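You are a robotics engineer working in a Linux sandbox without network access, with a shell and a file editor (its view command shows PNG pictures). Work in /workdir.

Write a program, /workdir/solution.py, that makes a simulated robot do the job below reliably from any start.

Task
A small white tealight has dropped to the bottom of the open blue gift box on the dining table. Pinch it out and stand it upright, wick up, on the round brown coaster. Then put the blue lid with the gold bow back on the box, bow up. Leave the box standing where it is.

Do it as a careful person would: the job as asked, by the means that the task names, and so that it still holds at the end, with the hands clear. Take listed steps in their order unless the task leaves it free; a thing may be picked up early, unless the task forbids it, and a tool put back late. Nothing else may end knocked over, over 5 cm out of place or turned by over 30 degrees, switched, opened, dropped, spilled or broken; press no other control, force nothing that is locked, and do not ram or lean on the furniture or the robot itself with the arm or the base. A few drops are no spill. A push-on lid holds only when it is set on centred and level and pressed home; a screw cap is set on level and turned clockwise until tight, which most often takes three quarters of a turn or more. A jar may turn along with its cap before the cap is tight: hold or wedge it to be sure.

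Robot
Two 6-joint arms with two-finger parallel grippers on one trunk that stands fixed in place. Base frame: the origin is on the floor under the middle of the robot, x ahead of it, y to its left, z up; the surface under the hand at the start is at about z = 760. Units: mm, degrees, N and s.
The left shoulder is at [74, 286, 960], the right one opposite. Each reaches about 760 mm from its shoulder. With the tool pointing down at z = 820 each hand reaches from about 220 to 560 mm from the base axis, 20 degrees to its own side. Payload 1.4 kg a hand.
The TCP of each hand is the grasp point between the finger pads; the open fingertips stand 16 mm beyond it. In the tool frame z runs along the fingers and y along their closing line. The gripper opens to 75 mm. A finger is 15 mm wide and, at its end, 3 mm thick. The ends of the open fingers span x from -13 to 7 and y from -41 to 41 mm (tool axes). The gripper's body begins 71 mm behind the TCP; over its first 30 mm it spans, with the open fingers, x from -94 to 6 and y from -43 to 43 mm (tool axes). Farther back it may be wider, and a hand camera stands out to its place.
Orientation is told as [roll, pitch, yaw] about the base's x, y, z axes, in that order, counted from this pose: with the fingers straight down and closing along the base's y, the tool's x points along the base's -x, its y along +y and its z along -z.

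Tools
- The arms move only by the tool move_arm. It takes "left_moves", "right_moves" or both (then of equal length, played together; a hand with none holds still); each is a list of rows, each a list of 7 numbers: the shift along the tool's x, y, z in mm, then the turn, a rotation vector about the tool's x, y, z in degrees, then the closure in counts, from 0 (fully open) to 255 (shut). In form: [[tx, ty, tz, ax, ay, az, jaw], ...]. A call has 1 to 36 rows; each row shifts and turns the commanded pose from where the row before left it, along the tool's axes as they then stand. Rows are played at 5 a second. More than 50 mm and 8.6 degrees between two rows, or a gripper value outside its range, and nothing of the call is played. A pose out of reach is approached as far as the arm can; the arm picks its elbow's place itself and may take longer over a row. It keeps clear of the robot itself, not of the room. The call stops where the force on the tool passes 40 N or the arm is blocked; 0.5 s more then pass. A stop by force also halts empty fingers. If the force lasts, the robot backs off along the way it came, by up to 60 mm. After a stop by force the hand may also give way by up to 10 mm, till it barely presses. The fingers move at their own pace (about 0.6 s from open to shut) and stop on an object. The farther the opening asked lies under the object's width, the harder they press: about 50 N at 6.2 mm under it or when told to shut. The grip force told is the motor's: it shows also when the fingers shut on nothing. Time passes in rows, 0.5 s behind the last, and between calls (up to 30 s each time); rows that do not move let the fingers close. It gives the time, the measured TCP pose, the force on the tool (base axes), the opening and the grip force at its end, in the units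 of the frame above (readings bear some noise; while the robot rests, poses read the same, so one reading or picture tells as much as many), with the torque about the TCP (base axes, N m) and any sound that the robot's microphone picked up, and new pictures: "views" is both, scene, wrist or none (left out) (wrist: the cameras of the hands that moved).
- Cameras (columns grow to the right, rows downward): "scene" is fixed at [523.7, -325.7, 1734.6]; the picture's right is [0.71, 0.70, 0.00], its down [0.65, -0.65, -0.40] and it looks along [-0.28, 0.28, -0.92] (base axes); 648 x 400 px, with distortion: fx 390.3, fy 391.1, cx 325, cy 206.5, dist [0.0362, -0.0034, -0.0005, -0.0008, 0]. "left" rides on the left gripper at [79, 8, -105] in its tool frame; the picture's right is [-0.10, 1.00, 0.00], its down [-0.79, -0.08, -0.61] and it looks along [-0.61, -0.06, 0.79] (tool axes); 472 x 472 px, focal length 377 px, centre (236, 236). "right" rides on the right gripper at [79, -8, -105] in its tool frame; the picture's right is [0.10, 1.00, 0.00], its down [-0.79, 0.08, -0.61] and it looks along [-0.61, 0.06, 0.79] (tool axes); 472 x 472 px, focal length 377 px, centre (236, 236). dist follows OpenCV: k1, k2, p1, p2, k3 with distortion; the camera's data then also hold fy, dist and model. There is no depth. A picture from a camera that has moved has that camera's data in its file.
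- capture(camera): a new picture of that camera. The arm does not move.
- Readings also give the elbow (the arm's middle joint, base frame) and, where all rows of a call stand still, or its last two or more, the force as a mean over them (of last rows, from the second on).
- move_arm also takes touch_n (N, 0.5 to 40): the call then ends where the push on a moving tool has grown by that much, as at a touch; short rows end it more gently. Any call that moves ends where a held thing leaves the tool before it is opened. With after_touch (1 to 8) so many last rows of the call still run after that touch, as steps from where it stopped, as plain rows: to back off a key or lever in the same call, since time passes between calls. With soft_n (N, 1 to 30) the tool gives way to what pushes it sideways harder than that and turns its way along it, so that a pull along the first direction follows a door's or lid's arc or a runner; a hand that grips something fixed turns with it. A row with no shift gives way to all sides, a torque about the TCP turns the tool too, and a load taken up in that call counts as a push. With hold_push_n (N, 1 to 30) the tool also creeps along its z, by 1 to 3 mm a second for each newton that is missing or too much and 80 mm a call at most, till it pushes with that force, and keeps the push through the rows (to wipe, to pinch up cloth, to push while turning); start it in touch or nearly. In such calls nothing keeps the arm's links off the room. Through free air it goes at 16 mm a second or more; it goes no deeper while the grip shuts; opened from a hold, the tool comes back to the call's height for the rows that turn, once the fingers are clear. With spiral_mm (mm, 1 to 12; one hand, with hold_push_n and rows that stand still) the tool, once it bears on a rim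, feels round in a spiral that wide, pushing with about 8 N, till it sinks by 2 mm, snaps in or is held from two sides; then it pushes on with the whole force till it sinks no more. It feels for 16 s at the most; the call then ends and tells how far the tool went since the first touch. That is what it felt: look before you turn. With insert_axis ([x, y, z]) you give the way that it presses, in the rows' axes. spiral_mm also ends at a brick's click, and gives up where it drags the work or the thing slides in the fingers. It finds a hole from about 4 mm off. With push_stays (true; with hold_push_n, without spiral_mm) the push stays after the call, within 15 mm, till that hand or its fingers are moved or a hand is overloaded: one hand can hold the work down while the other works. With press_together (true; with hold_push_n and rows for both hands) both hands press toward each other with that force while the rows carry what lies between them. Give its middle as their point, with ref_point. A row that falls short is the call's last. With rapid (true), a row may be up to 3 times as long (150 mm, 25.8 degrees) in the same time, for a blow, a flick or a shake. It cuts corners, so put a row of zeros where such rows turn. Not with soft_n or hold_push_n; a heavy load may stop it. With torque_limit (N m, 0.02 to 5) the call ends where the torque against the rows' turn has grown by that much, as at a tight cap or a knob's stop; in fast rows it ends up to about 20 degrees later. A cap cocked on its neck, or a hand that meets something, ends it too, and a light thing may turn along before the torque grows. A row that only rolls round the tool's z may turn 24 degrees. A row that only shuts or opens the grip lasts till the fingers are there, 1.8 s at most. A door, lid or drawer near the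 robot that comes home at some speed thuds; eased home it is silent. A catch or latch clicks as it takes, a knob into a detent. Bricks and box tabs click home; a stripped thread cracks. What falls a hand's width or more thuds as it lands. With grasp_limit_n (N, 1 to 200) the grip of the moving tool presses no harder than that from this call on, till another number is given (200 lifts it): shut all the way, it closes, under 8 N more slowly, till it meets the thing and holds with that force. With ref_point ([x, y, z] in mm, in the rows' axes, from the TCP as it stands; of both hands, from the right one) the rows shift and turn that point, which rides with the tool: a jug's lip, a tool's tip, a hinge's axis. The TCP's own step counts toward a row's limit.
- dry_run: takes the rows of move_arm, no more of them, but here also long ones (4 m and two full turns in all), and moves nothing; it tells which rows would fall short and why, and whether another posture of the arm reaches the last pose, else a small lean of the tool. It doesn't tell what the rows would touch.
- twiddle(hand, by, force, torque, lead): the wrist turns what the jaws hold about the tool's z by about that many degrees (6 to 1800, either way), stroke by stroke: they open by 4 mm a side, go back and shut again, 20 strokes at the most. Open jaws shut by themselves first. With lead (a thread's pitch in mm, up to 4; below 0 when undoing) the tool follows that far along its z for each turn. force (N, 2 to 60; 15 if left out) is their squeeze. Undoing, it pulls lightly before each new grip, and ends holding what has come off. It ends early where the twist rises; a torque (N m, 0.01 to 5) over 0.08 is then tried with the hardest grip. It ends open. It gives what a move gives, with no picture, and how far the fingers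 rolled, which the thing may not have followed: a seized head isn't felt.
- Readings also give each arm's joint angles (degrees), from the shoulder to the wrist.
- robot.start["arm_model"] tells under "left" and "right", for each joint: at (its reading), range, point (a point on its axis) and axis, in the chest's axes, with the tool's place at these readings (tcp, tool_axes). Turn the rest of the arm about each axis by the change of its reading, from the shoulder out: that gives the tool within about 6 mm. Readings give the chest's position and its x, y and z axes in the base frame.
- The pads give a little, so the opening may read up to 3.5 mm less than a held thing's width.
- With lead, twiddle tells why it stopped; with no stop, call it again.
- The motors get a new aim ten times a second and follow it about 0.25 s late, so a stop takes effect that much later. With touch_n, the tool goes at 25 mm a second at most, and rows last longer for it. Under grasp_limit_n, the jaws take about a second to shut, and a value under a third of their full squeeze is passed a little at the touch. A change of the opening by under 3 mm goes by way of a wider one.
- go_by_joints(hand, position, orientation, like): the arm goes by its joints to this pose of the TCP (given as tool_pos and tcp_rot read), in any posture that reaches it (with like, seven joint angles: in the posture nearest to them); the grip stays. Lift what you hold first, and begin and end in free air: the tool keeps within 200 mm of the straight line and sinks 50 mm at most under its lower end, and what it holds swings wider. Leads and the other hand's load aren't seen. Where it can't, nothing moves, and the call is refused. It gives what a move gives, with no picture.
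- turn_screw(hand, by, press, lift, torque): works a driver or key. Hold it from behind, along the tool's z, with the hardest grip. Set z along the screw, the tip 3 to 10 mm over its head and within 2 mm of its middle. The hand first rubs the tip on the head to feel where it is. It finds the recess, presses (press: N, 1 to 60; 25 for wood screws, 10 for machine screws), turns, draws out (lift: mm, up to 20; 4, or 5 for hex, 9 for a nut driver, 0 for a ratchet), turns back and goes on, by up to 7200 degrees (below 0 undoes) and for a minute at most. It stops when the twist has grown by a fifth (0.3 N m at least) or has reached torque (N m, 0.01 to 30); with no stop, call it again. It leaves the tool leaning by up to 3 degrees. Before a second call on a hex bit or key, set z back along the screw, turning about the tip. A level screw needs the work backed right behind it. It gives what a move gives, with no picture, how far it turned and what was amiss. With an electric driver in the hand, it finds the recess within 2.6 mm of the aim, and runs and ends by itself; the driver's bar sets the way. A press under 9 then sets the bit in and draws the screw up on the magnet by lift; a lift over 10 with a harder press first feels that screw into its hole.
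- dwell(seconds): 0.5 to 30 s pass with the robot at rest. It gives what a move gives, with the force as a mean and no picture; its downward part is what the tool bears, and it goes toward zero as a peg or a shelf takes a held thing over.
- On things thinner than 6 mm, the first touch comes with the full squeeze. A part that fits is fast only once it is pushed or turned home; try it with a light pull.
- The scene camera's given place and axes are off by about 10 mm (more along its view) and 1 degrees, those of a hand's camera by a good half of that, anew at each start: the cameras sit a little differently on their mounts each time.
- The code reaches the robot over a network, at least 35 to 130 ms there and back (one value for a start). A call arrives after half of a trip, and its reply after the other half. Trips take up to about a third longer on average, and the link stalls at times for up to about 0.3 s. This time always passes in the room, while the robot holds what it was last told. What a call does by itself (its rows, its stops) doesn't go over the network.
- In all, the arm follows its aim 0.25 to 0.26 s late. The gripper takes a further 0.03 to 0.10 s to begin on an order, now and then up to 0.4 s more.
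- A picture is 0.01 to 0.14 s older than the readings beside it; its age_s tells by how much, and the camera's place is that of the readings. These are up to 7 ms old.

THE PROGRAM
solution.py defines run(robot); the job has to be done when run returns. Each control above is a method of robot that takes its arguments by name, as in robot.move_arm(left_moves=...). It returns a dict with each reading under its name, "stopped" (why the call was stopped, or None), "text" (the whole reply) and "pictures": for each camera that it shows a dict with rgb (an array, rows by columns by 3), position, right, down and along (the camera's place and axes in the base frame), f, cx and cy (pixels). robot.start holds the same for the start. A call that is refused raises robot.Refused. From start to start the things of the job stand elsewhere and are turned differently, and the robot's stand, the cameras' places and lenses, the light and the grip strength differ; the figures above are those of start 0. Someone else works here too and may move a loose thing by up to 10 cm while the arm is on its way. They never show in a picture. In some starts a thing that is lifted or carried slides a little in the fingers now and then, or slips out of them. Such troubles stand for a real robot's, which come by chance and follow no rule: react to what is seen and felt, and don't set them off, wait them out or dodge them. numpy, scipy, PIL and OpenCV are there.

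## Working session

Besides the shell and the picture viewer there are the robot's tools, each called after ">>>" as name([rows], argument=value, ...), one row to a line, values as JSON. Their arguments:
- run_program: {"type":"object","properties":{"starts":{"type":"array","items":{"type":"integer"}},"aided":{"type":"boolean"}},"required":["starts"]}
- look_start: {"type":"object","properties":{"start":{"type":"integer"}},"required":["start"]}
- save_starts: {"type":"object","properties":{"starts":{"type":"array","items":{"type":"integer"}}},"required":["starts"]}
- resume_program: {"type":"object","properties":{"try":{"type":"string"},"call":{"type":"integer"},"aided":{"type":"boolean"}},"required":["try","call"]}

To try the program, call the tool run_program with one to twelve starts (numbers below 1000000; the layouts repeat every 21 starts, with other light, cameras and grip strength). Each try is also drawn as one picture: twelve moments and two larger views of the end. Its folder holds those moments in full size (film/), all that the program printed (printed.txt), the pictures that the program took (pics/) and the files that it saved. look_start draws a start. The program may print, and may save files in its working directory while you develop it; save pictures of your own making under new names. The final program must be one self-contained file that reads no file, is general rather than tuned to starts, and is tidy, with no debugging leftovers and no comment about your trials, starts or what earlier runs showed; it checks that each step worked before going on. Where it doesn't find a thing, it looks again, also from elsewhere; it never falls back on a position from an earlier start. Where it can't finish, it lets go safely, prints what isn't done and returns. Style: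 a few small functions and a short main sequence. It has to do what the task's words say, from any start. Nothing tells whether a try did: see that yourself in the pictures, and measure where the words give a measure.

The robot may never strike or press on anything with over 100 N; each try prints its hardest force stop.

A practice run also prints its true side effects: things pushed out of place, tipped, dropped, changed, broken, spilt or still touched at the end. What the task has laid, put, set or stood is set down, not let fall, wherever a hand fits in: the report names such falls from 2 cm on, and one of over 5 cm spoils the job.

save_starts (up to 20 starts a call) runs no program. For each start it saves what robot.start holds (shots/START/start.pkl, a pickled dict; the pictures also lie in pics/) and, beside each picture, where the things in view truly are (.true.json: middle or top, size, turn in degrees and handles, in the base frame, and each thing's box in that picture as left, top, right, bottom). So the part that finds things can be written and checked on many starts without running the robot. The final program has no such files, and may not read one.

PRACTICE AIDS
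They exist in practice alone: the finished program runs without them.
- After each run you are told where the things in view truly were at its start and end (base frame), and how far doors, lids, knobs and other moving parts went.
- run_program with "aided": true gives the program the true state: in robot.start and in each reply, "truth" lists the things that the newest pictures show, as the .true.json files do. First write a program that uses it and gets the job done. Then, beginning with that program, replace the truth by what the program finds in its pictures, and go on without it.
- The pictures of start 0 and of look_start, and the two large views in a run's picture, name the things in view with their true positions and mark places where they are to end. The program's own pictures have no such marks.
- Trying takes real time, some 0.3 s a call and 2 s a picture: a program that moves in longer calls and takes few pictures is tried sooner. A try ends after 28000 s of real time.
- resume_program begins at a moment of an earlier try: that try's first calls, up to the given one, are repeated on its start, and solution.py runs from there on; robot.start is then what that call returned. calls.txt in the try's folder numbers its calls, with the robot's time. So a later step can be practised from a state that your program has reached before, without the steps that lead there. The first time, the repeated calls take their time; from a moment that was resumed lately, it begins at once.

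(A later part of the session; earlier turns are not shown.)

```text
  look 22 r lid_on_box<measure<hook_lid mount 1.00 light [480.0, -113.0, 774.0] y-139.0 t0 | x lid [507.0, 202.0, 888.0] y0.0 t9 | t box [520.0, 192.0, 808.0] y-90.0 t0 | aster [472.0, -107.0, 763.0] y156.0 t0
    track covered_box_edges 0.93 [528.2 187.8 760.1] y-3.4 s0.0
    correct r [-0.1 -0.   0.1  0.   0.  -0. ] => [-9.9  6.3 -1.4] [-0.1 -1.3 -3.4]
    track lid_edges 0.82 [ -9.2   7.5 101.6] y-0.4 s8.9
    correct l [ 0.1 -0.5 -0.7  0.2 -0.1  0. ] => [13.6  4.2 -3.3] [-1.4  2.3 -0.3]
  move l hook_lid<seat_lid<shut_box t=106 [519.3 191.9 908.2] y-3 t31 m122 miss [-2.   0.5 -2.4] w 15.0
  look 23 r lid_on_box<measure<hook_lid mount 1.00 light [480.0, -113.0, 774.0] y-139.0 t0 | x lid [516.0, 193.0, 886.0] y0.0 t9 | t box [520.0, 191.0, 808.0] y-90.0 t0 | aster [472.0, -107.0, 763.0] y156.0 t0
    track covered_box_edges 0.93 [528.6 187.2 760.1] y-3.5 s0.0
    correct r [ 0.4 -0.6  0.1  0.   0.  -0.1] => [-10.    6.9  -1.4] [-0.1 -1.3 -3.3]
    track lid_edges 0.77 [-0.7 -0.8 99.4] y-0.6 s8.8
    correct l [ 0.7 -1.  -0.4 -0.1  0.1 -0.1] => [12.6  5.  -3.1] [-1.3  2.2 -0.2]
  move l hook_lid<seat_lid<shut_box t=108 [525.9 184.4 890.9] y-2 t25 m95 miss [-1.8  0.3 -0.5] w 15.0
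  look 24 r lid_on_box<measure<hook_lid mount 1.00 light [480.0, -113.0, 774.0] y-139.0 t0 | x lid [521.0, 188.0, 870.0] y0.0 t0 | t box [521.0, 189.0, 808.0] y-90.0 t0 | aster [472.0, -107.0, 763.0] y156.0 t0
    track covered_box_edges 0.93 [529.3 185.3 760. ] y-3.6 s0.0
    correct r [ 1.2 -2.4 -0.  -0.  -0.  -0.2] => [-10.3   8.7  -1.4] [-0.1 -1.3 -3.1]
    track lid_edges 0.67 [ 0.7 -0.4 82.7] y0.2 s0.7
    correct l [ 1.2 -3.2 -0.1 -0.4  0.2 -0.6] => [10.6  6.4 -3.2] [-1.   2.   0.3]
    hook_lid True
  move l seat_lid<shut_box<attempt t=110 [522.2 188.6 874.4] y-2 t25 m103 miss [0.7 0.7 2.1] w 15.0
  grip l 45 -> 45.1
  look 25 r lid_on_box<seat_lid<shut_box mount 1.00 light [480.0, -113.0, 774.0] y-139.0 t0 | x lid [521.0, 187.0, 857.0] y-1.0 t0 | t box [522.0, 188.0, 808.0] y-90.0 t0 | aster [472.0, -107.0, 763.0] y156.0 t0
    track covered_box_edges 0.93 [528.3 186.2 760.1] y-3.5 s0.0
    correct r [ 0.2 -1.7  0.1 -0.   0.  -0.1] => [-10.    9.8  -1.7] [-0.1 -1.3 -3. ]
    track lid_edges 0.64 [-0.   0.3 69.7] y0.1 s0.2
  move l park<retreat<run t=116 [304.7 333.5 956.9] y0 t13 m60 miss [ 0.5  1.  -0. ] w 74.9
  move r park<retreat<run t=118 [ 294.  -320.5  958.3] y-3 t16 m61 miss [-1.3  0.5 -3.7] w 74.9
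real time 243

start 16: the program ran to its end; ended at 121 s after 103 calls; force stops 0; side effects: none; picture: runs/010_start16/film.png
truly, at the start (base frame, mm): tealight middle [520.0, -52.0, 772.0], turned -90.0 degrees; coaster top [526.0, -242.0, 766.0], turned 148.0 degrees; box lid middle [461.0, 97.0, 786.0], turned 90.0 degrees; gift box middle [520.0, -52.0, 808.0], turned -90.0 degrees; napkin ring middle [370.0, -172.0, 774.0], turned -90.0 degrees; coaster middle [526.0, -242.0, 763.0], turned 148.0 degrees
truly, at the end (base frame, mm): tealight middle [528.0, -243.0, 774.0], turned -167.0 degrees; coaster top [526.0, -242.0, 766.0], turned 148.0 degrees; box lid middle [523.0, -55.0, 857.0], turned 179.0 degrees; gift box middle [523.0, -56.0, 808.0], turned -91.0 degrees; napkin ring middle [370.0, -172.0, 774.0], turned -90.0 degrees; coaster middle [526.0, -242.0, 763.0], turned 148.0 degrees
-40.3 907.1] y7 t51 m77 miss [-0.6  0.2 -3.1] w 16.7
  look 22 r lid_on_box<measure<hook_lid mount 1.00 light [528.0, -243.0, 774.0] y-167.0 t0 | x lid [508.0, -44.0, 887.0] y179.0 t9 | t box [520.0, -52.0, 808.0] y-90.0 t0 | aster [526.0, -242.0, 763.0] y148.0 t0
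    track covered_box_edges 0.79 [513.6 -51.3 760.1] y0.9 s0.1
    correct r [-0.1 -0.1  0.1  0.1 -0.  -0.1] => [-4.3 -0.6  2.2] [-0.6 -0.2  0.2]
    track lid_edges 0.79 [-7.4  7.1 99.9] y179.0 s8.9
    correct l [ 0.1 -0.3 -0.3 -0.1 -0.1  0.6] => [-16.    1.2  -0.1] [-2.5 -1.7  0.9]
  move l hook_lid<seat_lid<shut_box t=107 [501.8 -49.1 906.1] y7 t51 m64 miss [-0.9  1.1 -0.8] w 16.7
  look 23 r lid_on_box<measure<hook_lid mount 1.00 light [528.0, -243.0, 774.0] y-167.0 t0 | x lid [516.0, -52.0, 888.0] y179.0 t8 | t box [521.0, -54.0, 808.0] y-91.0 t0 | aster [526.0, -242.0, 763.0] y148.0 t0
    track covered_box_edges 0.76 [514.8 -53.4 759.8] y0.4 s0.2
    correct r [ 1.1 -2.3 -0.2 -0.2  0.  -0.5] => [-3.1 -0.4  1.6] [-0.5 -0.2  0.7]
    track lid_edges 0.75 [ -1.1  -1.8 101.5] y179.3 s8.5
    correct l [-2.1 -0.9 -0.9  0.2  0.1 -0. ] => [-17.9  -0.2   0.8] [-2.3 -1.6  0.9]
  move l hook_lid<seat_lid<shut_box t=110 [508.8 -55.8 889. ] y7 t45 m24 miss [-1.2  0.5  0.3] w 16.7
  look 24 r lid_on_box<measure<hook_lid mount 1.00 light [528.0, -243.0, 774.0] y-167.0 t0 | x lid [523.0, -56.0, 869.0] y180.0 t0 | t box [522.0, -56.0, 808.0] y-91.0 t0 | aster [526.0, -242.0, 763.0] y148.0 t0
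    track covered_box_edges 0.79 [515.  -53.  760.1] y1.1 s0.1
    correct r [ 1.3 -1.9  0.1 -0.  -0.   0.1] => [-4.7  1.4  1.4] [-0.4 -0.2  0.6]
    track lid_edges 0.56 [ 2.6  1.8 81.3] y-179.5 s0.4
    correct l [-0.   5.1  2.   0.1  0.2 -0.6] => [-17.2   3.5  -0.8] [-2.2 -1.4  1.5]
    hook_lid True
  move l seat_lid<shut_box<attempt t=112 [504.7 -51.9 872.5] y7 t45 m32 miss [0.1 0.2 3.3] w 16.5
  grip l 45 -> 44.5
  look 25 r lid_on_box<seat_lid<shut_box mount 1.00 light [528.0, -243.0, 774.0] y-167.0 t0 | x lid [523.0, -55.0, 857.0] y179.0 t0 | t box [523.0, -56.0, 808.0] y-91.0 t0 | aster [526.0, -242.0, 763.0] y148.0 t0
    track covered_box_edges 0.76 [514.2 -51.3 760. ] y1.0 s0.0
    correct r [ 0.5 -0.2 -0.  -0.   0.   0. ] => [-5.4  1.5  1.3] [-0.4 -0.2  0.6]
    track lid_edges 0.58 [ 1.4  2.7 69.2] y-179.6 s0.2
  move l park<retreat<run t=118 [287.1 327.  959.4] y1 t16 m60 miss [1.3 1.7 0.1] w 74.5
  move r park<retreat<run t=120 [ 295.3 -329.8  961.3] y1 t15 m61 miss [2.2 0.4 3.2] w 75.0
real time 240
```

```bash
cd /workdir && ls runs/010_start3; grep -v "^    correct\|track" runs/010_start3/printed.txt | cut -c1-230 | head -120
```

```text
calls.txt
film
film.png
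log.pkl
pics
printed.txt
solution.py
  move l park<retreat<attempt t=2 [300. 330. 960.] y-0 t15 m60 miss [0.9 1.  0.8] w 75.0
  move r park<retreat<attempt t=4 [ 300. -330.  960.] y-0 t15 m60 miss [ 0.9 -1.4  2.1] w 75.0
  move r watch<survey<attempt t=6 [ 485.3 -134.5  965.5] y21 t16 m35 miss [-4.1  0.3  2.9] w 75.0
  look 0 r watch<survey<attempt mount 0.98 light [520.0, -110.0, 772.0] y-90.0 t0 | x lid [454.0, 143.0, 786.0] y-23.0 t0 | t box [520.0, -110.0, 808.0] y-90.0 t0 | aster [589.0, -412.0, 763.0] y-94.0 t0
  move r park<survey<attempt t=8 [ 295.7 -330.8  959.1] y0 t16 m60 miss [ 3.7 -2.3  0.7] w 75.0
  move l watch<survey<attempt t=11 [451.1 -52.9 954.5] y-42 t24 m11 miss [1.7 0.3 5.6] w 75.0
  look 1 l watch<survey<attempt mount 0.98 light [520.0, -110.0, 772.0] y-90.0 t0 | x lid [454.0, 143.0, 786.0] y-23.0 t0 | t box [520.0, -110.0, 808.0] y-90.0 t0 | aster [589.0, -412.0, 763.0] y-94.0 t0
  move l park<survey<attempt t=14 [289.5 332.3 956.7] y6 t12 m60 miss [ 1.  -2.1  0.8] w 75.0
    find_coaster [ 579.5 -413.5  760. ] y-0.0 s0.0
  move r watch<look_into_box<locate_light t=17 [ 489.  -112.7  917.9] y3 t14 m29 miss [0.5 1.2 0.2] w 75.0
  look 2 r watch<look_into_box<locate_light mount 0.98 light [520.0, -110.0, 772.0] y-90.0 t0 | x lid [454.0, 143.0, 786.0] y-23.0 t0 | t box [520.0, -110.0, 808.0] y-90.0 t0 | aster [589.0, -412.0, 763.0] y-94.0 t0
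    find_light [-0.1  0.2  4. ] y-0.0 s0.0
  move r watch<look_into_box<fetch_light t=18 [ 489.3 -113.8  917.9] y3 t14 m27 miss [ 1.3 -0.1  1.2] w 75.0
  look 3 r watch<look_into_box<fetch_light mount 0.98 light [520.0, -110.0, 772.0] y-90.0 t0 | x lid [454.0, 143.0, 786.0] y-23.0 t0 | t box [520.0, -110.0, 808.0] y-90.0 t0 | aster [589.0, -412.0, 763.0] y-94.0 t0
    find_light [-0.1  0.9  4. ] y-0.0 s0.0
  move r travel<pinch_light<fetch_light t=19 [ 508.8 -111.7  910. ] y3 t25 m55 miss [ 0.6  0.3 -4.3] w 47.9
  move r travel<pinch_light<fetch_light t=20 [ 508.8 -111.7  879. ] y3 t25 m67 miss [1.  1.2 5.3] w 47.9
  move r pinch_light<fetch_light<stand_light t=23 [ 508.8 -111.7  806. ] y3 t25 m87 miss [-0.3  0.1 -2.2] w 47.9
  move r pinch_light<fetch_light<stand_light t=24 [ 508.8 -111.7  784. ] y3 t25 m91 miss [ 1.3 -0.2  2.1] w 47.9
  grip r 0 -> 36.6
    pinch_light True
  move r watch<place_light<stand_light t=30 [ 491.3 -397.9  903. ] y-10 t25 m96 miss [ 1.4 -2.5 -0.8] w 36.6
  look 4 r watch<place_light<stand_light mount 0.98 light [503.0, -400.0, 889.0] y-103.0 t0 | x lid [454.0, 143.0, 786.0] y-23.0 t0 | t box [520.0, -110.0, 808.0] y-90.0 t0 | aster [589.0, -412.0, 763.0] y-94.0 t0
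    find_coaster [ 582.  -409.8  760. ] y-0.0 s0.0
  move r travel<place_light<stand_light t=32 [ 575.2 -408.5  910. ] y-10 t25 m26 miss [ 1.4 -0.   3.2] w 36.6
  move r travel<place_light<stand_light t=33 [ 575.2 -408.5  834. ] y-10 t25 m49 miss [0.8 0.2 1. ] w 36.6
  look 5 r place_light<stand_light<attempt mount 0.98 light [587.0, -408.0, 821.0] y-103.0 t1 | x lid [454.0, 143.0, 786.0] y-23.0 t0 | t box [520.0, -110.0, 808.0] y-90.0 t0 | aster [589.0, -412.0, 763.0] y-94.0 t0
    find_coaster [ 578.7 -413.1  760. ] y-0.0 s0.0
  move r place_light<stand_light<attempt t=35 [ 571.9 -411.9  799. ] y-10 t25 m59 miss [-1.5  0.9 -2.6] w 36.6
  move r place_light<stand_light<attempt t=36 [ 571.9 -411.9  784. ] y-10 t25 m61 miss [1.1 0.4 3.7] w 36.6
  grip r 54 -> 54.6
  move r watch<light_stands<stand_light t=41 [ 549.  -406.6  900. ] y-12 t16 m15 miss [-1.1 -0.   4.1] w 74.5
  look 6 r watch<light_stands<stand_light mount 0.98 light [584.0, -408.0, 774.0] y-103.0 t0 | x lid [454.0, 143.0, 786.0] y-23.0 t0 | t box [520.0, -110.0, 808.0] y-90.0 t0 | aster [589.0, -412.0, 763.0] y-94.0 t0
    find_coaster [ 584.1 -412.6  760. ] y-0.0 s0.0
    find_light [ 579.6 -407.   766. ] y-0.0 s0.0
    shows_wick True
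  move r park<retreat<attempt t=44 [ 295.  -332.5  959.7] y0 t16 m60 miss [-2.4 -2.2  0.8] w 74.5
  move r watch<survey<attempt t=47 [ 465.7 -132.1  969.7] y23 t12 m16 miss [ 0.6 -1.9  0.9] w 74.5
  look 7 r watch<survey<attempt mount 0.98 light [584.0, -408.0, 774.0] y-103.0 t0 | x lid [454.0, 143.0, 786.0] y-23.0 t0 | t box [520.0, -110.0, 808.0] y-90.0 t0 | aster [589.0, -412.0, 763.0] y-94.0 t0
  move r park<survey<attempt t=49 [ 295.3 -330.2  959. ] y0 t16 m60 miss [-1.8  0.6 -0.9] w 74.5
  move l watch<survey<attempt t=52 [450.5 -51.5 954.5] y-42 t24 m11 miss [ 2.6 -0.5  3.1] w 75.0
  look 8 l watch<survey<attempt mount 0.98 light [584.0, -408.0, 774.0] y-103.0 t0 | x lid [454.0, 143.0, 786.0] y-23.0 t0 | t box [520.0, -110.0, 808.0] y-90.0 t0 | aster [589.0, -412.0, 763.0] y-94.0 t0
  move l park<survey<attempt t=56 [288.4 333.7 956.3] y6 t12 m60 miss [ 1.1 -0.9  0.1] w 75.0
    plan_lid ('left', 25, '[454.9 146.3 760. ] y45.0 s0.0')
  move l watch<shut_box<attempt t=58 [403.6 166.3 949.1] y-21 t12 m59 miss [-0.3 -2.6  0.9] w 75.0
  look 9 l watch<shut_box<attempt mount 0.98 light [584.0, -408.0, 774.0] y-103.0 t0 | x lid [454.0, 143.0, 786.0] y-23.0 t0 | t box [520.0, -110.0, 808.0] y-90.0 t0 | aster [589.0, -412.0, 763.0] y-94.0 t0
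    plan_lid ('left', 25, '[443.6 146.9 760. ] y30.0 s0.0')
  move l watch<take_lid<shut_box t=60 [401.7 162.1 901.6] y-20 t20 m99 miss [2.2 0.2 1.8] w 75.0
  look 10 l watch<take_lid<shut_box mount 0.98 light [584.0, -408.0, 774.0] y-103.0 t0 | x lid [454.0, 143.0, 786.0] y-23.0 t0 | t box [520.0, -110.0, 808.0] y-90.0 t0 | aster [589.0, -412.0, 763.0] y-94.0 t0
  move l travel<take_lid<shut_box t=61 [437.4 151.8 910. ] y-20 t25 m106 miss [-0.7 -0.3  1.1] w 75.0
  move l travel<take_lid<shut_box t=62 [437.4 151.8 843.6] y-20 t25 m134 miss [-0.2 -1.1  0.8] w 75.0
  look 11 l take_lid<shut_box<attempt mount 0.98 light [584.0, -408.0, 774.0] y-103.0 t0 | x lid [454.0, 143.0, 786.0] y-23.0 t0 | t box [520.0, -110.0, 808.0] y-90.0 t0 | aster [589.0, -412.0, 763.0] y-94.0 t0
  move l take_lid<shut_box<attempt t=64 [437.3 151.4 808.6] y-19 t25 m128 miss [-0.7  0.6  0.4] w 45.1
  look 12 l take_lid<shut_box<attempt mount 0.98 light [584.0, -408.0, 774.0] y-103.0 t0 | x lid [454.0, 143.0, 786.0] y-23.0 t0 | t box [520.0, -110.0, 808.0] y-90.0 t0 | aster [589.0, -412.0, 763.0] y-94.0 t0
  grip l 0 -> 15.1
  look 13 l lid_in_hand<take_lid<shut_box mount 0.98 light [584.0, -408.0, 774.0] y-103.0 t0 | x lid [447.0, 147.0, 916.0] y-24.0 t2 | t box [520.0, -110.0, 808.0] y-90.0 t0 | aster [589.0, -412.0, 763.0] y-94.0 t0
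    lid_in_hand (array([15.4,  0.2, 46.2]), array([ 179. ,  -24.8, -178.5]))
  move l lay_lid<shut_box<attempt t=70 [439.2 143.6 938.4] y31 t25 m68 miss [-0.3 -1.8 -0.2] w 15.1
  look 14 l lid_in_hand<lay_lid<shut_box mount 0.98 light [584.0, -408.0, 774.0] y-103.0 t0 | x lid [458.0, 139.0, 917.0] y27.0 t0 | t box [520.0, -110.0, 808.0] y-90.0 t0 | aster [589.0, -412.0, 763.0] y-94.0 t0
    lid_in_hand (array([15.8, -0.1, 45.8]), array([ 179.5,  -24.9, -178.9]))
  move l lay_lid<shut_box<attempt t=72 [439.3 144.4 828.2] y31 t25 m115 miss [-1.1 -1.1 -0.3] w 15.1
  look 15 l lid_in_hand<lay_lid<shut_box mount 0.98 light [584.0, -408.0, 774.0] y-103.0 t0 | x lid [458.0, 139.0, 807.0] y27.0 t1 | t box [520.0, -110.0, 808.0] y-90.0 t0 | aster [589.0, -412.0, 763.0] y-94.0 t0
    lid_in_hand (array([16.8, -0.4, 45.8]), array([ 179.4,  -25. , -178.8]))
  move l lay_lid<shut_box<attempt t=74 [439.9 145.  806.6] y31 t25 m123 miss [ 1.3 -1.8  1.4] w 15.1
  grip l 45 -> 45.1
  move l park<overview<search t=80 [286.3 338.  958.7] y6 t12 m60 miss [ 2.  -2.3 -1.5] w 75.0
    plan_lid ('right', 45, '[ 515.1 -109.7  830.5] y3.3 s0.0')
  move r watch<shut_box<attempt t=83 [403.8  77.4 934.5] y48 t24 m26 miss [-2.2 -3.2  5.8] w 74.5
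  look 16 r watch<shut_box<attempt mount 0.98 light [584.0, -408.0, 774.0] y-103.0 t0 | x lid [461.0, 139.0, 786.0] y27.0 t0 | t box [520.0, -110.0, 808.0] y-90.0 t0
    plan_lid ('right', 45, '[ 515.1 -109.7  830.5] y3.3 s0.0')
  move r watch<take_lid<shut_box t=84 [418.4 104.5 900. ] y30 t24 m18 miss [-3.5 -4.4  2.9] w 74.5
  look 17 r watch<take_lid<shut_box mount 0.98 light [584.0, -408.0, 774.0] y-103.0 t0 | x lid [461.0, 139.0, 786.0] y27.0 t0 | t box [520.0, -110.0, 808.0] y-90.0 t0
  move r travel<take_lid<shut_box t=86 [453.  132.6 910. ] y30 t45 m50 miss [ 0.5 -1.7 -2.4] w 74.5
  move r travel<take_lid<shut_box t=87 [453.  132.6 840.9] y30 t45 m68 miss [-2.6  0.2  1. ] w 74.5
  look 18 r take_lid<shut_box<attempt mount 0.98 light [584.0, -408.0, 774.0] y-103.0 t0 | x lid [461.0, 139.0, 786.0] y27.0 t0 | t box [520.0, -110.0, 808.0] y-90.0 t0
  move r take_lid<shut_box<attempt t=89 [456.4 130.4 805.9] y30 t45 m71 miss [0.3 0.5 1.1] w 44.5
  look 19 r take_lid<shut_box<attempt mount 0.98 light [584.0, -408.0, 774.0] y-103.0 t0 | x lid [461.0, 139.0, 786.0] y27.0 t0 | t box [520.0, -110.0, 808.0] y-90.0 t0
  grip r 0 -> 16.3
  look 20 r lid_in_hand<take_lid<shut_box mount 0.98 light [584.0, -408.0, 774.0] y-103.0 t0 | x lid [457.0, 137.0, 917.0] y21.0 t2 | t box [520.0, -110.0, 808.0] y-90.0 t0
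    lid_in_hand (array([27.1,  0.2, 37. ]), array([ 173.8,  -45. , -171.6]))
  move r seat_lid<shut_box<attempt t=97 [ 508.  -111.3  935.8] y9 t45 m136 miss [-3.8 -1.9 -5.1] w 16.3
  move l watch<seat_lid<shut_box t=100 [400.1  54.5 940.6] y-55 t43 m129 miss [ 4.  -2.5  0.9] w 75.0
  look 21 l watch<seat_lid<shut_box mount 0.98 light [584.0, -408.0, 774.0] y-103.0 t0 | x lid [509.0, -105.0, 914.0] y1.0 t0 | t box [520.0, -110.0, 808.0] y-90.0 t0 | aster [589.0, -412.0, 763.0] y-94.0 t0
  look 22 r lid_in_hand<seat_lid<shut_box mount 0.98 light [584.0, -408.0, 774.0] y-103.0 t0 | x lid [509.0, -105.0, 914.0] y1.0 t0 | t box [520.0, -110.0, 808.0] y-90.0 t0 | aster [589.0, -412.0, 763.0] y-94.0 t0
    lid_in_hand (array([26.8,  0.2, 37.3]), array([ 173.9,  -45.1, -171.7]))
  look 23 l lid_on_box<measure<hook_lid mount 0.98 light [584.0, -408.0, 774.0] y-103.0 t0 | x lid [509.0, -105.0, 914.0] y1.0 t0 | t box [520.0, -110.0, 808.0] y-90.0 t0 | aster [589.0, -412.0, 763.0] y-94.0 t0
  move r hook_lid<seat_lid<shut_box t=101 [ 496.4 -123.7  927.4] y10 t52 m124 miss [-2.5 -0.4 -5.3] w 16.3
  look 24 l lid_on_box<measure<hook_lid mount 0.98 light [584.0, -408.0, 774.0] y-103.0 t0 | x lid [509.0, -120.0, 904.0] y1.0 t8 | t box [520.0, -110.0, 808.0] y-90.0 t0 | aster [589.0, -412.0, 763.0] y-94.0 t0
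  move r hook_lid<seat_lid<shut_box t=104 [ 496.4 -123.7  906.4] y10 t52 m118 miss [-2.1 -0.9 -2.9] w 16.3
  look 25 l lid_on_box<measure<hook_lid mount 0.98 light [584.0, -408.0, 774.0] y-103.0 t0 | x lid [508.0, -121.0, 887.0] y1.0 t9 | t box [520.0, -110.0, 808.0] y-90.0 t0 | aster [589.0, -412.0, 763.0] y-94.0 t0
  move r hook_lid<seat_lid<shut_box t=105 [ 504.9 -114.2  905.4] y10 t52 m123 miss [-1.6 -2.4 -2.1] w 16.3
  look 26 l lid_on_box<measure<hook_lid mount 0.98 light [584.0, -408.0, 774.0] y-103.0 t0 | x lid [516.0, -111.0, 886.0] y1.0 t9 | t box [521.0, -109.0, 808.0] y-89.0 t0 | aster [589.0, -412.0, 763.0] y-94.0 t0
  move r hook_lid<seat_lid<shut_box t=106 [ 507.7 -114.   905.4] y10 t52 m125 miss [-1.3 -1.1 -1.4] w 16.3
  look 27 l lid_on_box<measure<hook_lid mount 0.98 light [584.0, -408.0, 774.0] y-103.0 t0 | x lid [521.0, -109.0, 886.0] y1.0 t9 | t box [524.0, -106.0, 808.0] y-89.0 t0 | aster [589.0, -412.0, 763.0] y-94.0 t0
  move r hook_lid<seat_lid<shut_box t=108 [ 509.5 -113.9  905.4] y10 t52 m128 miss [-3.6 -1.1 -3.1] w 16.3
  look 28 l lid_on_box<measure<hook_lid mount 0.98 light [584.0, -408.0, 774.0] y-103.0 t0 | x lid [524.0, -109.0, 885.0] y1.0 t9 | t box [526.0, -105.0, 808.0] y-88.0 t0 | aster [589.0, -412.0, 763.0] y-94.0 t0
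  move r hook_lid<seat_lid<shut_box t=110 [ 515.8 -106.8  888.3] y9 t45 m137 miss [ 2.6  5.5 11.3] w 16.3
  look 29 l lid_on_box<measure<hook_lid mount 0.98 light [584.0, -408.0, 774.0] y-103.0 t0 | x lid [539.0, -97.0, 881.0] y2.0 t3 | t box [539.0, -97.0, 811.0] y-88.0 t2 | aster [589.0, -412.0, 763.0] y-94.0 t0
    hook_lid False
  move r seat_lid<shut_box<attempt t=112 [ 507.5 -111.3  935.8] y9 t45 m109 miss [ -3.   -1.1 -10.4] w 16.3
  look 30 r lid_in_hand<seat_lid<shut_box mount 0.98 light [584.0, -408.0, 774.0] y-103.0 t0 | x lid [536.0, -97.0, 908.0] y3.0 t2 | t box [538.0, -99.0, 808.0] y-88.0 t0 | aster [589.0, -412.0, 763.0] y-94.0 t0
    lid_in_hand (array([26.8,  0.5, 37.1]), array([ 174. ,  -45.1, -171.8]))
  look 31 l lid_on_box<measure<hook_lid mount 0.98 light [584.0, -408.0, 774.0] y-103.0 t0 | x lid [536.0, -97.0, 908.0] y3.0 t2 | t box [538.0, -99.0, 808.0] y-88.0 t0 | aster [589.0, -412.0, 763.0] y-94.0 t0
  move r hook_lid<seat_lid<shut_box t=113 [ 496.7 -123.9  927.2] y9 t52 m135 miss [-1.9 -2.  -4.1] w 16.3
  look 32 l lid_on_box<measure<hook_lid mount 0.98 light [584.0, -408.0, 774.0] y-103.0 t0 | x lid [526.0, -110.0, 905.0] y3.0 t8 | t box [538.0, -99.0, 808.0] y-88.0 t0 | aster [589.0, -412.0, 763.0] y-94.0 t0
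  move r hook_lid<seat_lid<shut_box t=116 [ 496.7 -123.9  906.2] y9 t52 m128 miss [-1.7 -2.1 -5.1] w 16.3
  look 33 l lid_on_box<measure<hook_lid mount 0.98 light [584.0, -408.0, 774.0] y-103.0 t0 | x lid [527.0, -113.0, 884.0] y2.0 t9 | t box [538.0, -99.0, 808.0] y-88.0 t0 | aster [589.0, -412.0, 763.0] y-94.0 t0
  move r hook_lid<seat_lid<shut_box t=117 [ 505.2 -114.4  905.2] y9 t52 m134 miss [-1.  -1.7 -2.4] w 16.3
  look 34 l lid_on_box<measure<hook_lid mount 0.98 light [584.0, -408.0, 774.0] y-103.0 t0 | x lid [536.0, -103.0, 885.0] y3.0 t9 | t box [539.0, -99.0, 808.0] y-88.0 t0 | aster [589.0, -412.0, 763.0] y-94.0 t0
  move r hook_lid<seat_lid<shut_box t=119 [ 511.5 -107.3  888.1] y9 t45 m129 miss [-2.8 -0.8 -0.2] w 16.3
  look 35 l lid_on_box<measure<hook_lid mount 0.98 light [584.0, -408.0, 774.0] y-103.0 t0 | x lid [540.0, -97.0, 869.0] y3.0 t1 | t box [540.0, -97.0, 808.0] y-87.0 t0 | aster [589.0, -412.0, 763.0] y-94.0 t0
    hook_lid True
  move r seat_lid<shut_box<attempt t=122 [ 507.7 -111.5  871.6] y9 t45 m136 miss [ 0.3 -0.3  3.6] w 16.3
  grip r 45 -> 45.2
  look 36 l lid_on_box<seat_lid<shut_box mount 0.98 light [584.0, -408.0, 774.0] y-103.0 t0 | x lid [541.0, -97.0, 857.0] y3.0 t0 | t box [540.0, -97.0, 808.0] y-87.0 t0 | aster [589.0, -412.0, 763.0] y-94.0 t0
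  move l park<retreat<run t=127 [267.6 322.4 956.3] y2 t11 m60 miss [ 1.6 -0.2 -0.5] w 75.0
  move r park<retreat<run t=130 [ 271.6 -338.1  961.4] y-2 t16 m60 miss [ 1.2 -0.9  0.7] w 75.0
real time 315
```

```bash
cd /workdir && cut -c1-200 runs/010_start12/printed.txt | head -60
```

```text
  move l park<retreat<attempt t=2 [300. 330. 960.] y-0 t15 m61 miss [-0.3  0.8 -3.3] w 75.1
  move r park<retreat<attempt t=3 [ 300. -330.  960.] y-0 t15 m61 miss [1.9 1.2 2.2] w 75.1
    track box_edges 1.00 [536.3  33.1 785.9] y0.6 s1.4
  move l watch<survey<attempt t=6 [478.9  65.2 965.7] y-29 t16 m14 miss [0.9 3.  1.6] w 75.1
  look 0 l watch<survey<attempt mount 0.95 light [536.0, 0.0, 772.0] y-90.0 t0 | x lid [504.0, 328.0, 786.0] y74.0 t0 | t box [536.0, 0.0, 808.0] y-90.0 t0 | aster [625.0, -285.0, 763.0] y-2.0 t0
    track box_edges 0.78 [539.3 -27.  779.8] y-3.1 s5.5
    correct l [ 0.   0.  19.8 -5.  -2.1  0.1] => [ 11.9 -32.5 -10.7] [ 5.1  1.9 -0.1]
  move l park<survey<attempt t=9 [306.4 312.9 950.1] y-0 t13 m61 miss [-0.8  2.4 -0.2] w 75.1
  move r watch<survey<attempt t=12 [473.  -64.8 960.1] y30 t20 m37 miss [-3.   2.1  2.1] w 75.1
  look 1 r watch<survey<attempt mount 0.95 light [536.0, 0.0, 772.0] y-90.0 t0 | x lid [504.0, 328.0, 786.0] y74.0 t0 | t box [536.0, 0.0, 808.0] y-90.0 t0 | aster [625.0, -285.0, 763.0] y-2.0 t0
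    track box_edges 0.93 [539.   -3.4 759.2] y-0.9 s1.1
    correct r [-1.5 23.6 -0.8 -1.1 -0.   2.2] => [ -2.6 -27.9  -0.7] [ 1.1 -0.  -2.2]
  move r park<survey<attempt t=15 [ 297.6 -354.5  959.4] y-2 t15 m61 miss [-1.3  0.7  1.7] w 75.1
    find_coaster [ 631.2 -305.   760. ] y-0.0 s0.0
  move l watch<look_into_box<locate_light t=18 [505.6 -15.9 915.6] y-3 t18 m17 miss [-0.7 -2.   2.6] w 75.1
  look 2 l watch<look_into_box<locate_light mount 0.95 light [536.0, 0.0, 772.0] y-90.0 t0 | x lid [504.0, 328.0, 786.0] y74.0 t0 | t box [536.0, 0.0, 808.0] y-90.0 t0 | aster [625.0, -285.0, 763.0] y
    track box_edges 0.76 [540.2 -25.  758.5] y-3.3 s0.6
    correct l [ 0.   0.  -1.5  0.4  0.4  0. ] => [  9.7 -29.9  -9.7] [ 4.7  1.5 -0.1]
    find_light [ 0.1 -0.8  4. ] y-0.0 s0.0
  move l watch<look_into_box<fetch_light t=19 [506.6 -13.8 915.6] y-3 t18 m14 miss [ 0.2 -0.4  4.1] w 75.1
  look 3 l watch<look_into_box<fetch_light mount 0.95 light [536.0, 0.0, 772.0] y-90.0 t0 | x lid [504.0, 328.0, 786.0] y74.0 t0 | t box [536.0, 0.0, 808.0] y-90.0 t0 | aster [625.0, -285.0, 763.0] y-
    track box_edges 0.84 [538.3 -20.2 755.4] y-3.3 s0.6
    correct l [ 0.  -0.  -4.6  0.2  0.6  0. ] => [  6.4 -28.3  -5.6] [ 4.4  0.9 -0.1]
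    find_light [-0.2 -0.2  4. ] y-0.0 s0.0
  move l travel<drag_light<fetch_light t=20 [535.7 -16.1 910. ] y-3 t30 m34 miss [ 0.8 -0.2  0.1] w 8.2
  move l travel<drag_light<fetch_light t=22 [535.7 -16.1 821.3] y-3 t30 m61 miss [-0.4 -0.2  2.2] w 8.2
  move l drag_light<fetch_light<stand_light t=23 [535.7 -16.1 800.3] y-3 t30 m65 miss [-0.  -0.7  3.4] w 8.2
    drag_light None
  move l watch<look_into_box<locate_light t=29 [504.6  -9.  915.6] y-3 t18 m16 miss [-0.4 -1.4  1.6] w 75.1
  look 4 l watch<look_into_box<locate_light mount 0.95 light [537.0, -1.0, 772.0] y-90.0 t0 | x lid [504.0, 328.0, 786.0] y74.0 t0 | t box [536.0, 0.0, 808.0] y-90.0 t0 | aster [625.0, -285.0, 763.0] 
    track box_edges 0.78 [538.1 -20.4 760.3] y-3.1 s0.1
    correct l [0.  0.  0.3 0.  0.1 0. ] => [  6.  -28.2  -6. ] [ 4.4  0.8 -0.1]
    find_light [ 1.3 -1.7  4. ] y-0.0 s0.0
  move l watch<look_into_box<fetch_light t=30 [504.4  -9.3 915.6] y-3 t18 m15 miss [ 0.1 -0.2 -4. ] w 75.1
  look 5 l watch<look_into_box<fetch_light mount 0.95 light [537.0, -1.0, 772.0] y-90.0 t0 | x lid [504.0, 328.0, 786.0] y74.0 t0 | t box [536.0, 0.0, 808.0] y-90.0 t0 | aster [625.0, -285.0, 763.0] y
    track box_edges 0.75 [538.1 -20.5 760.6] y-3.0 s0.1
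    correct l [ 0.  -0.   0.6 -0.1 -0.   0. ] => [  6.2 -28.8  -6.5] [ 4.5  0.9 -0.1]
    find_light [ 0.8 -0.9  4. ] y-0.0 s0.0
  move l travel<drag_light<fetch_light t=32 [531.  -16.7 910. ] y-3 t30 m37 miss [-0.   0.3  0.3] w 8.2
  move l travel<drag_light<fetch_light t=33 [531.  -16.7 821.3] y-3 t30 m64 miss [-0.8 -1.7  2.3] w 8.2
  move l drag_light<fetch_light<stand_light t=35 [531.  -16.7 800.3] y-3 t30 m68 miss [ 1.3 -0.9  3.7] w 8.2
    drag_light None
  move l watch<look_into_box<locate_light t=40 [504.3  -9.5 915.6] y-3 t18 m16 miss [-1.4  1.4  1.3] w 75.1
  look 6 l watch<look_into_box<locate_light mount 0.95 light [539.0, -2.0, 772.0] y-90.0 t0 | x lid [504.0, 328.0, 786.0] y74.0 t0 | t box [536.0, 0.0, 808.0] y-90.0 t0 | aster [625.0, -285.0, 763.0] 
    track box_edges 0.78 [537.8 -20.1 759.5] y-3.1 s0.2
    correct l [ 0.   0.  -0.5  0.1  0.1  0. ] => [  5.9 -28.   -6.1] [ 4.3  0.8 -0.1]
    find_light [ 3.2 -1.9  4. ] y-0.0 s0.0
  move l watch<look_into_box<fetch_light t=42 [504.1  -9.  915.6] y-3 t18 m15 miss [-0.6  0.9  2.2] w 75.1
  look 7 l watch<look_into_box<fetch_light mount 0.95 light [539.0, -2.0, 772.0] y-90.0 t0 | x lid [504.0, 328.0, 786.0] y74.0 t0 | t box [536.0, 0.0, 808.0] y-90.0 t0 | aster [625.0, -285.0, 763.0] y
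    track box_edges 0.78 [537.4 -20.5 759.5] y-3.2 s0.1
    correct l [ 0.   0.  -0.5 -0.1  0.  -0. ] => [  5.8 -28.3  -5.6] [ 4.4  0.8 -0.1]
    find_light [ 3.2 -2.2  4. ] y-0.0 s0.0
  move l travel<drag_light<fetch_light t=43 [532.  -18.8 910. ] y-3 t30 m35 miss [-0.6  0.2 -2.9] w 8.5
  move l travel<drag_light<fetch_light t=45 [532.  -18.8 821.3] y-3 t30 m62 miss [0.3 1.1 1.8] w 8.5
  move l drag_light<fetch_light<stand_light t=46 [532.  -18.8 800.3] y-3 t30 m66 miss [ 0.4 -1.1  2.3] w 8.5
    drag_light None
  move l watch<look_into_box<locate_light t=52 [503.7  -9.4 915.6] y-3 t18 m16 miss [-1.4 -0.1 -0.3] w 75.1
  look 8 l watch<look_into_box<locate_light mount 0.95 light [538.0, -1.0, 772.0] y-90.0 t0 | x lid [504.0, 328.0, 786.0] y74.0 t0 | t box [536.0, 0.0, 808.0] y-90.0 t0 | aster [625.0, -285.0, 763.0] 
    track box_edges 0.78 [538.4 -21.  760.7] y-3.2 s0.3
    correct l [ 0.   0.   0.7 -0.3 -0.1  0. ] => [  6.2 -29.8  -6.1] [ 4.7  0.9 -0.1]
```

```bash
cd /workdir && sed -n '/look 23 /,/look 30 /p' runs/010_start3/printed.txt | cut -c1-200; for s in 11 15; do echo == $s; sed -n '/pinch_light True/,/shows_wick/p' runs/010_start$s/printed.txt | cut -c1-180; done
```

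```text
  look 23 l lid_on_box<measure<hook_lid mount 0.98 light [584.0, -408.0, 774.0] y-103.0 t0 | x lid [509.0, -105.0, 914.0] y1.0 t0 | t box [520.0, -110.0, 808.0] y-90.0 t0 | aster [589.0, -412.0, 763.0
    track covered_box_edges 0.93 [529.4 -99.5 768.2] y4.1 s1.5
    correct l [14.9  9.4  8.2 -0.9 -1.2  0.8] => [-9.5 -0.4 -3.1] [-0.4  4.   5. ]
    track lid_edges 0.85 [-11.9   4.5 127.4] y-0.3 s0.4
    correct r [ 7.8 -6.3 -2.1  0.1  0.6  0.3] => [-11.5  -2.9   1. ] [ 1.9 -0.5 -0.3]
  move r hook_lid<seat_lid<shut_box t=101 [ 496.4 -123.7  927.4] y10 t52 m124 miss [-2.5 -0.4 -5.3] w 16.3
  look 24 l lid_on_box<measure<hook_lid mount 0.98 light [584.0, -408.0, 774.0] y-103.0 t0 | x lid [509.0, -120.0, 904.0] y1.0 t8 | t box [520.0, -110.0, 808.0] y-90.0 t0 | aster [589.0, -412.0, 763.0
    track covered_box_edges 0.93 [ 515.  -109.6  760. ] y3.4 s0.1
    correct l [-0.1  0.1  0.   0.1 -0.   0.1] => [-8.9  0.5 -3.6] [-0.5  4.1  4.9]
    track lid_edges 0.84 [ -8.3  -7.9 117.7] y1.0 s8.3
    correct r [-1.8  1.   0.4 -0.2 -0.2 -0.4] => [-8.6 -5.2  0.9] [ 2.1 -0.3  0.1]
  move r hook_lid<seat_lid<shut_box t=104 [ 496.4 -123.7  906.4] y10 t52 m118 miss [-2.1 -0.9 -2.9] w 16.3
  look 25 l lid_on_box<measure<hook_lid mount 0.98 light [584.0, -408.0, 774.0] y-103.0 t0 | x lid [508.0, -121.0, 887.0] y1.0 t9 | t box [520.0, -110.0, 808.0] y-90.0 t0 | aster [589.0, -412.0, 763.0
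    track covered_box_edges 0.93 [ 515.2 -109.6  759.9] y3.3 s0.2
    correct l [ 0.1  0.1 -0.1  0.1 -0.1  0. ] => [-8.5  1.3 -3.8] [-0.6  4.2  4.8]
    track lid_edges 0.79 [ -8.3 -10.  100. ] y0.0 s8.1
    correct r [-1.4  2.3 -0.6  0.5  0.1  0.4] => [-7.6 -5.1  1.6] [ 1.6 -0.3 -0.3]
  move r hook_lid<seat_lid<shut_box t=105 [ 504.9 -114.2  905.4] y10 t52 m123 miss [-1.6 -2.4 -2.1] w 16.3
  look 26 l lid_on_box<measure<hook_lid mount 0.98 light [584.0, -408.0, 774.0] y-103.0 t0 | x lid [516.0, -111.0, 886.0] y1.0 t9 | t box [521.0, -109.0, 808.0] y-89.0 t0 | aster [589.0, -412.0, 763.0
    track covered_box_edges 0.93 [ 515.7 -108.5  760.1] y4.1 s0.2
    correct l [ 0.6  1.2  0.1 -0.1  0.1  0.8] => [-6.7  1.4 -3.7] [-0.5  4.1  4.1]
    track lid_edges 0.78 [ -2.4   1.7 100.1] y0.2 s8.8
    correct r [ 2.5 -1.9 -0.8 -0.2 -0.1  0.1] => [-10.   -3.8   2.4] [ 1.8 -0.2 -0.4]
  move r hook_lid<seat_lid<shut_box t=106 [ 507.7 -114.   905.4] y10 t52 m125 miss [-1.3 -1.1 -1.4] w 16.3
  look 27 l lid_on_box<measure<hook_lid mount 0.98 light [584.0, -408.0, 774.0] y-103.0 t0 | x lid [521.0, -109.0, 886.0] y1.0 t9 | t box [524.0, -106.0, 808.0] y-89.0 t0 | aster [589.0, -412.0, 763.0
    track covered_box_edges 0.93 [ 518.2 -106.6  759.7] y3.7 s0.2
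    correct l [ 3.3  3.  -0.3  0.2  0.1  0.4] => [-9.   0.6 -4.5] [-0.7  4.   3.7]
    track lid_edges 0.72 [ -1.1   0.9 100.1] y-0.0 s8.7
    correct r [ 4.6  0.1 -0.5  0.2  0.1  0.3] => [-15.   -3.    2.4] [ 1.6 -0.3 -0.7]
  move r hook_lid<seat_lid<shut_box t=108 [ 509.5 -113.9  905.4] y10 t52 m128 miss [-3.6 -1.1 -3.1] w 16.3
  look 28 l lid_on_box<measure<hook_lid mount 0.98 light [584.0, -408.0, 774.0] y-103.0 t0 | x lid [524.0, -109.0, 885.0] y1.0 t9 | t box [526.0, -105.0, 808.0] y-88.0 t0 | aster [589.0, -412.0, 763.0
    track covered_box_edges 0.93 [ 517.7 -108.4  760.1] y4.0 s0.1
    correct l [ 2.7  1.1  0.1 -0.1  0.   0.7] => [-9.1  0.6 -4.2] [-0.6  4.   3.1]
    track lid_edges 0.73 [ 0.3 -0.3 98.5] y-0.3 s8.7
    correct r [ 2.4  1.5 -0.5  0.   0.1  0.6] => [-17.9  -3.6   2.4] [ 1.7 -0.3 -1.3]
  move r hook_lid<seat_lid<shut_box t=110 [ 515.8 -106.8  888.3] y9 t45 m137 miss [ 2.6  5.5 11.3] w 16.3
  look 29 l lid_on_box<measure<hook_lid mount 0.98 light [584.0, -408.0, 774.0] y-103.0 t0 | x lid [539.0, -97.0, 881.0] y2.0 t3 | t box [539.0, -97.0, 811.0] y-88.0 t2 | aster [589.0, -412.0, 763.0] 
    track covered_box_edges 0.93 [ 527.3 -103.8  762.3] y3.8 s2.3
    correct l [12.5  5.2  2.3 -2.3  0.   0.5] => [-18.9 -16.8   1.9] [1.7 4.  2.6]
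    track lid_edges 0.71 [ 0.8  0.3 92.2] y-0.6 s4.6
    correct r [11.4 10.8  1.3 -2.5  0.1  1. ] => [-28.9 -21.6  -0.9] [ 4.2 -0.2 -2.3]
    hook_lid False
  move r seat_lid<shut_box<attempt t=112 [ 507.5 -111.3  935.8] y9 t45 m109 miss [ -3.   -1.1 -10.4] w 16.3
  look 30 r lid_in_hand<seat_lid<shut_box mount 0.98 light [584.0, -408.0, 774.0] y-103.0 t0 | x lid [536.0, -97.0, 908.0] y3.0 t2 | t box [538.0, -99.0, 808.0] y-88.0 t0 | aster [589.0, -412.0, 763.0
== 11
    pinch_light True
  move r watch<place_light<stand_light t=55 [ 379.6 -388.5  900. ] y-10 t30 m94 miss [ 1.2 -1.3 -0.2] w 36.4
  look 8 r watch<place_light<stand_light mount 1.00 light [377.0, -397.0, 882.0] y178.0 t3 | x lid [436.0, 78.0, 786.0] y39.0 t0 | t box [520.0, -196.0, 808.0] y-90.0 t0 | aster [4
    find_coaster [ 486.7 -431.2  760. ] y-0.0 s0.0
  move r travel<place_light<stand_light t=56 [ 479.4 -428.6  910. ] y-20 t30 m117 miss [-0.3 -1.8  0.9] w 36.4
  move r travel<place_light<stand_light t=57 [ 479.4 -428.6  833.4] y-20 t30 m129 miss [1.5 0.7 1. ] w 36.4
  look 9 r place_light<stand_light<attempt mount 1.00 light [477.0, -437.0, 818.0] y168.0 t3 | x lid [436.0, 78.0, 786.0] y39.0 t0 | t box [520.0, -196.0, 808.0] y-90.0 t0 | aster 
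    find_coaster [ 486.7 -426.2  760. ] y-0.0 s0.0
  move r place_light<stand_light<attempt t=59 [ 479.4 -423.6  798.4] y-20 t30 m123 miss [ 1.3 -0.2  0.5] w 36.4
  move r place_light<stand_light<attempt t=60 [ 479.4 -423.6  783.4] y-20 t30 m121 miss [ 5.1 -1.4  7. ] w 36.4
  grip r 54 -> 54.4
  move r watch<light_stands<stand_light t=64 [ 464.4 -419.6  900. ] y-16 t12 m67 miss [1.7 1.5 0.3] w 74.9
  look 10 r watch<light_stands<stand_light mount 1.00 light [481.0, -435.0, 774.0] y168.0 t0 | x lid [436.0, 78.0, 786.0] y39.0 t0 | t box [520.0, -196.0, 808.0] y-90.0 t0 | aster 
    find_coaster [ 483.4 -427.5  760. ] y-0.0 s0.0
    find_light [ 494.9 -432.7  766. ] y-0.0 s0.0
    shows_wick True
== 15
    pinch_light True
  move l watch<place_light<stand_light t=55 [389.1 -37.3 900. ] y-40 t35 m130 miss [-2.3  0.2 -0.6] w 37.4
  look 8 l watch<place_light<stand_light mount 1.00 light [385.0, -35.0, 883.0] y-130.0 t6 | x lid [505.0, 431.0, 786.0] y-38.0 t0 | t box [520.0, 192.0, 808.0] y-90.0 t0 | aster [
    find_coaster [ 484.3 -126.2  760. ] y-0.0 s0.0
  move l travel<place_light<stand_light t=56 [ 478.8 -119.7  910. ] y-50 t35 m19 miss [-1.5  0.7  3. ] w 37.4
  move l travel<place_light<stand_light t=58 [ 478.8 -119.7  832.7] y-50 t35 m40 miss [-0.3  0.6  1.2] w 37.1
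  look 9 l place_light<stand_light<attempt mount 1.00 light [475.0, -118.0, 815.0] y-139.0 t6 | x lid [505.0, 431.0, 786.0] y-38.0 t0 | t box [520.0, 192.0, 808.0] y-90.0 t0 | aste
    find_coaster [ 484.3 -118.8  760. ] y-0.0 s0.0
  move l place_light<stand_light<attempt t=60 [ 478.8 -112.2  797.7] y-50 t35 m51 miss [-0.5  1.8 -2.6] w 37.1
  move l place_light<stand_light<attempt t=61 [ 478.8 -112.2  782.7] y-50 t35 m53 miss [ 2.5 -2.3 11. ] w 37.1
  grip l 54 -> 54.2
  move l watch<light_stands<stand_light t=65 [452.2 -87.1 900. ] y-45 t24 m15 miss [-1.2  0.2  3.3] w 74.9
  look 10 l watch<light_stands<stand_light mount 1.00 light [480.0, -113.0, 774.0] y-139.0 t0 | x lid [505.0, 431.0, 786.0] y-38.0 t0 | t box [520.0, 192.0, 808.0] y-90.0 t0 | aste
    find_coaster [ 484.4 -124.9  760. ] y-0.0 s0.0
    find_light [ 491.4 -129.5  766. ] y-0.0 s0.0
    shows_wick True
```

```bash
cd /workdir && cat dev/k1.py dev/k2.py dev/pics.py; grep -c . runs/010_*/printed.txt; grep -H "Setback\|drag_light None\|pinch_light False\|hook_lid False\|!!" runs/010_*/printed.txt | grep -v start12
```

```text
import sys,pickle,json
exec(''.join(open('src/'+f).read() for f in ('a_geo.py','b_vis.py','c_disc.py','d_arm.py')))
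np.set_printoptions(precision=2,suppress=True,linewidth=200)
class R: pass
def load(s):
    r=R(); r.start=pickle.load(open(f'shots/{s}/start.pkl','rb')); return r
def truth(s): return {x['name']:x for x in json.load(open(f'shots/{s%21}/pics/000_scene.true.json'))['things'] if 'centre' in x}
if __name__=='__main__':
  for s in range(0,40):
    r=load(s)
    for h in ('left','right'):
        a=Arm(r,h); q,m=a.linkage.solve(a.reading())
        print(s,h,'%.2f'%a.mount_share,untwist(inv(a.given_mount)@a.mount),abs(q-np.delete(r.start[h+'_joint angles'],2)).max().round(1),abs(a.linkage.forward(q)-a.reading()).max().round(4),m.round(),abs(np.array(r.start['chest axes'])-np.eye(3)).max())
import sys,time,glob; sys.path.insert(0,'dev')
from k1 import load,truth
exec(''.join(open(f).read() for f in sorted(glob.glob('src/*.py'))))
np.set_printoptions(precision=0,suppress=True,linewidth=200)
tb=Table(load(0))
for s in range(21):
    T=truth(s); P=lambda n:frame([*T[n]['centre'][:2],760]); tb.box=P('gift box'); co=P('coaster'); lid=P('box lid')@spin(T['box lid']['yaw']); t=time.time()
    out=[]
    for arm in tb.arms:
        sc,p=plan_pinch(arm,tb.box@up(4),co,tb.box,range(-90,91,15)); s2,p2=plan_placing(arm,co,tb.box,30)
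        out.append('%s %5.1f %s place %5.1f'%(arm.name[0],sc,'y%4.0f t%3.0f'%(heading(p),tilt_of(p)) if p is not None else ' '*10,s2))
    m=plan_seating(tb,lid); a,g,goal=plan_lid(tb,lid)
    print(s,out,'direct %.0f'%m[0],a.name,'t%.0f'%tilt_of(g),'yaw %.0f->%.0f'%(heading(lid@g),heading(goal@g)),goal[:3,3],'then %.0f'%plan_seating(tb,goal)[0] if goal[2,3]<800 else '','%.1f'%(time.time()-t))
import sys,glob; sys.path.insert(0,'dev')
from mont import *
d=sys.argv[1]; a,b=int(sys.argv[2]),int(sys.argv[3]); ims=[]
for f in sorted(glob.glob(f'runs/{d}*/pics/*.png'))[a:b]:
    im=cv2.imread(f)
    if 'scene' not in f: im=im[::-1,::-1].copy()
    else: im=cv2.resize(im,None,fx=472/648,fy=472/648,interpolation=cv2.INTER_AREA)
    cv2.putText(im,f.split('/')[-1],(5,25),0,0.7,(0,0,255),2); ims.append(im)
cv2.imwrite('dev/w.png',mont(ims,4))
runs/010_start1/printed.txt:125
runs/010_start10/printed.txt:153
runs/010_start11/printed.txt:155
runs/010_start12/printed.txt:592
runs/010_start13/printed.txt:125
runs/010_start14/printed.txt:126
runs/010_start15/printed.txt:154
runs/010_start16/printed.txt:155
runs/010_start3/printed.txt:205
runs/010_start6/printed.txt:125
runs/010_start8/printed.txt:171
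runs/010_start9/printed.txt:126
runs/010_start10/printed.txt:Setback: the lid is not where it was
runs/010_start11/printed.txt:    pinch_light False
runs/010_start11/printed.txt:    drag_light None
runs/010_start15/printed.txt:    pinch_light False
runs/010_start15/printed.txt:    drag_light None
runs/010_start16/printed.txt:    pinch_light False
runs/010_start16/printed.txt:    drag_light None
runs/010_start3/printed.txt:    hook_lid False
runs/010_start8/printed.txt:Setback: the lid hangs askew
runs/010_start9/printed.txt:  !! right None ["right hand out of reach, approached as far as the arm can: row 10 (row 10: the arm would meet the robot's body; short by 32.0 mm and 0.0 degrees)"]
```

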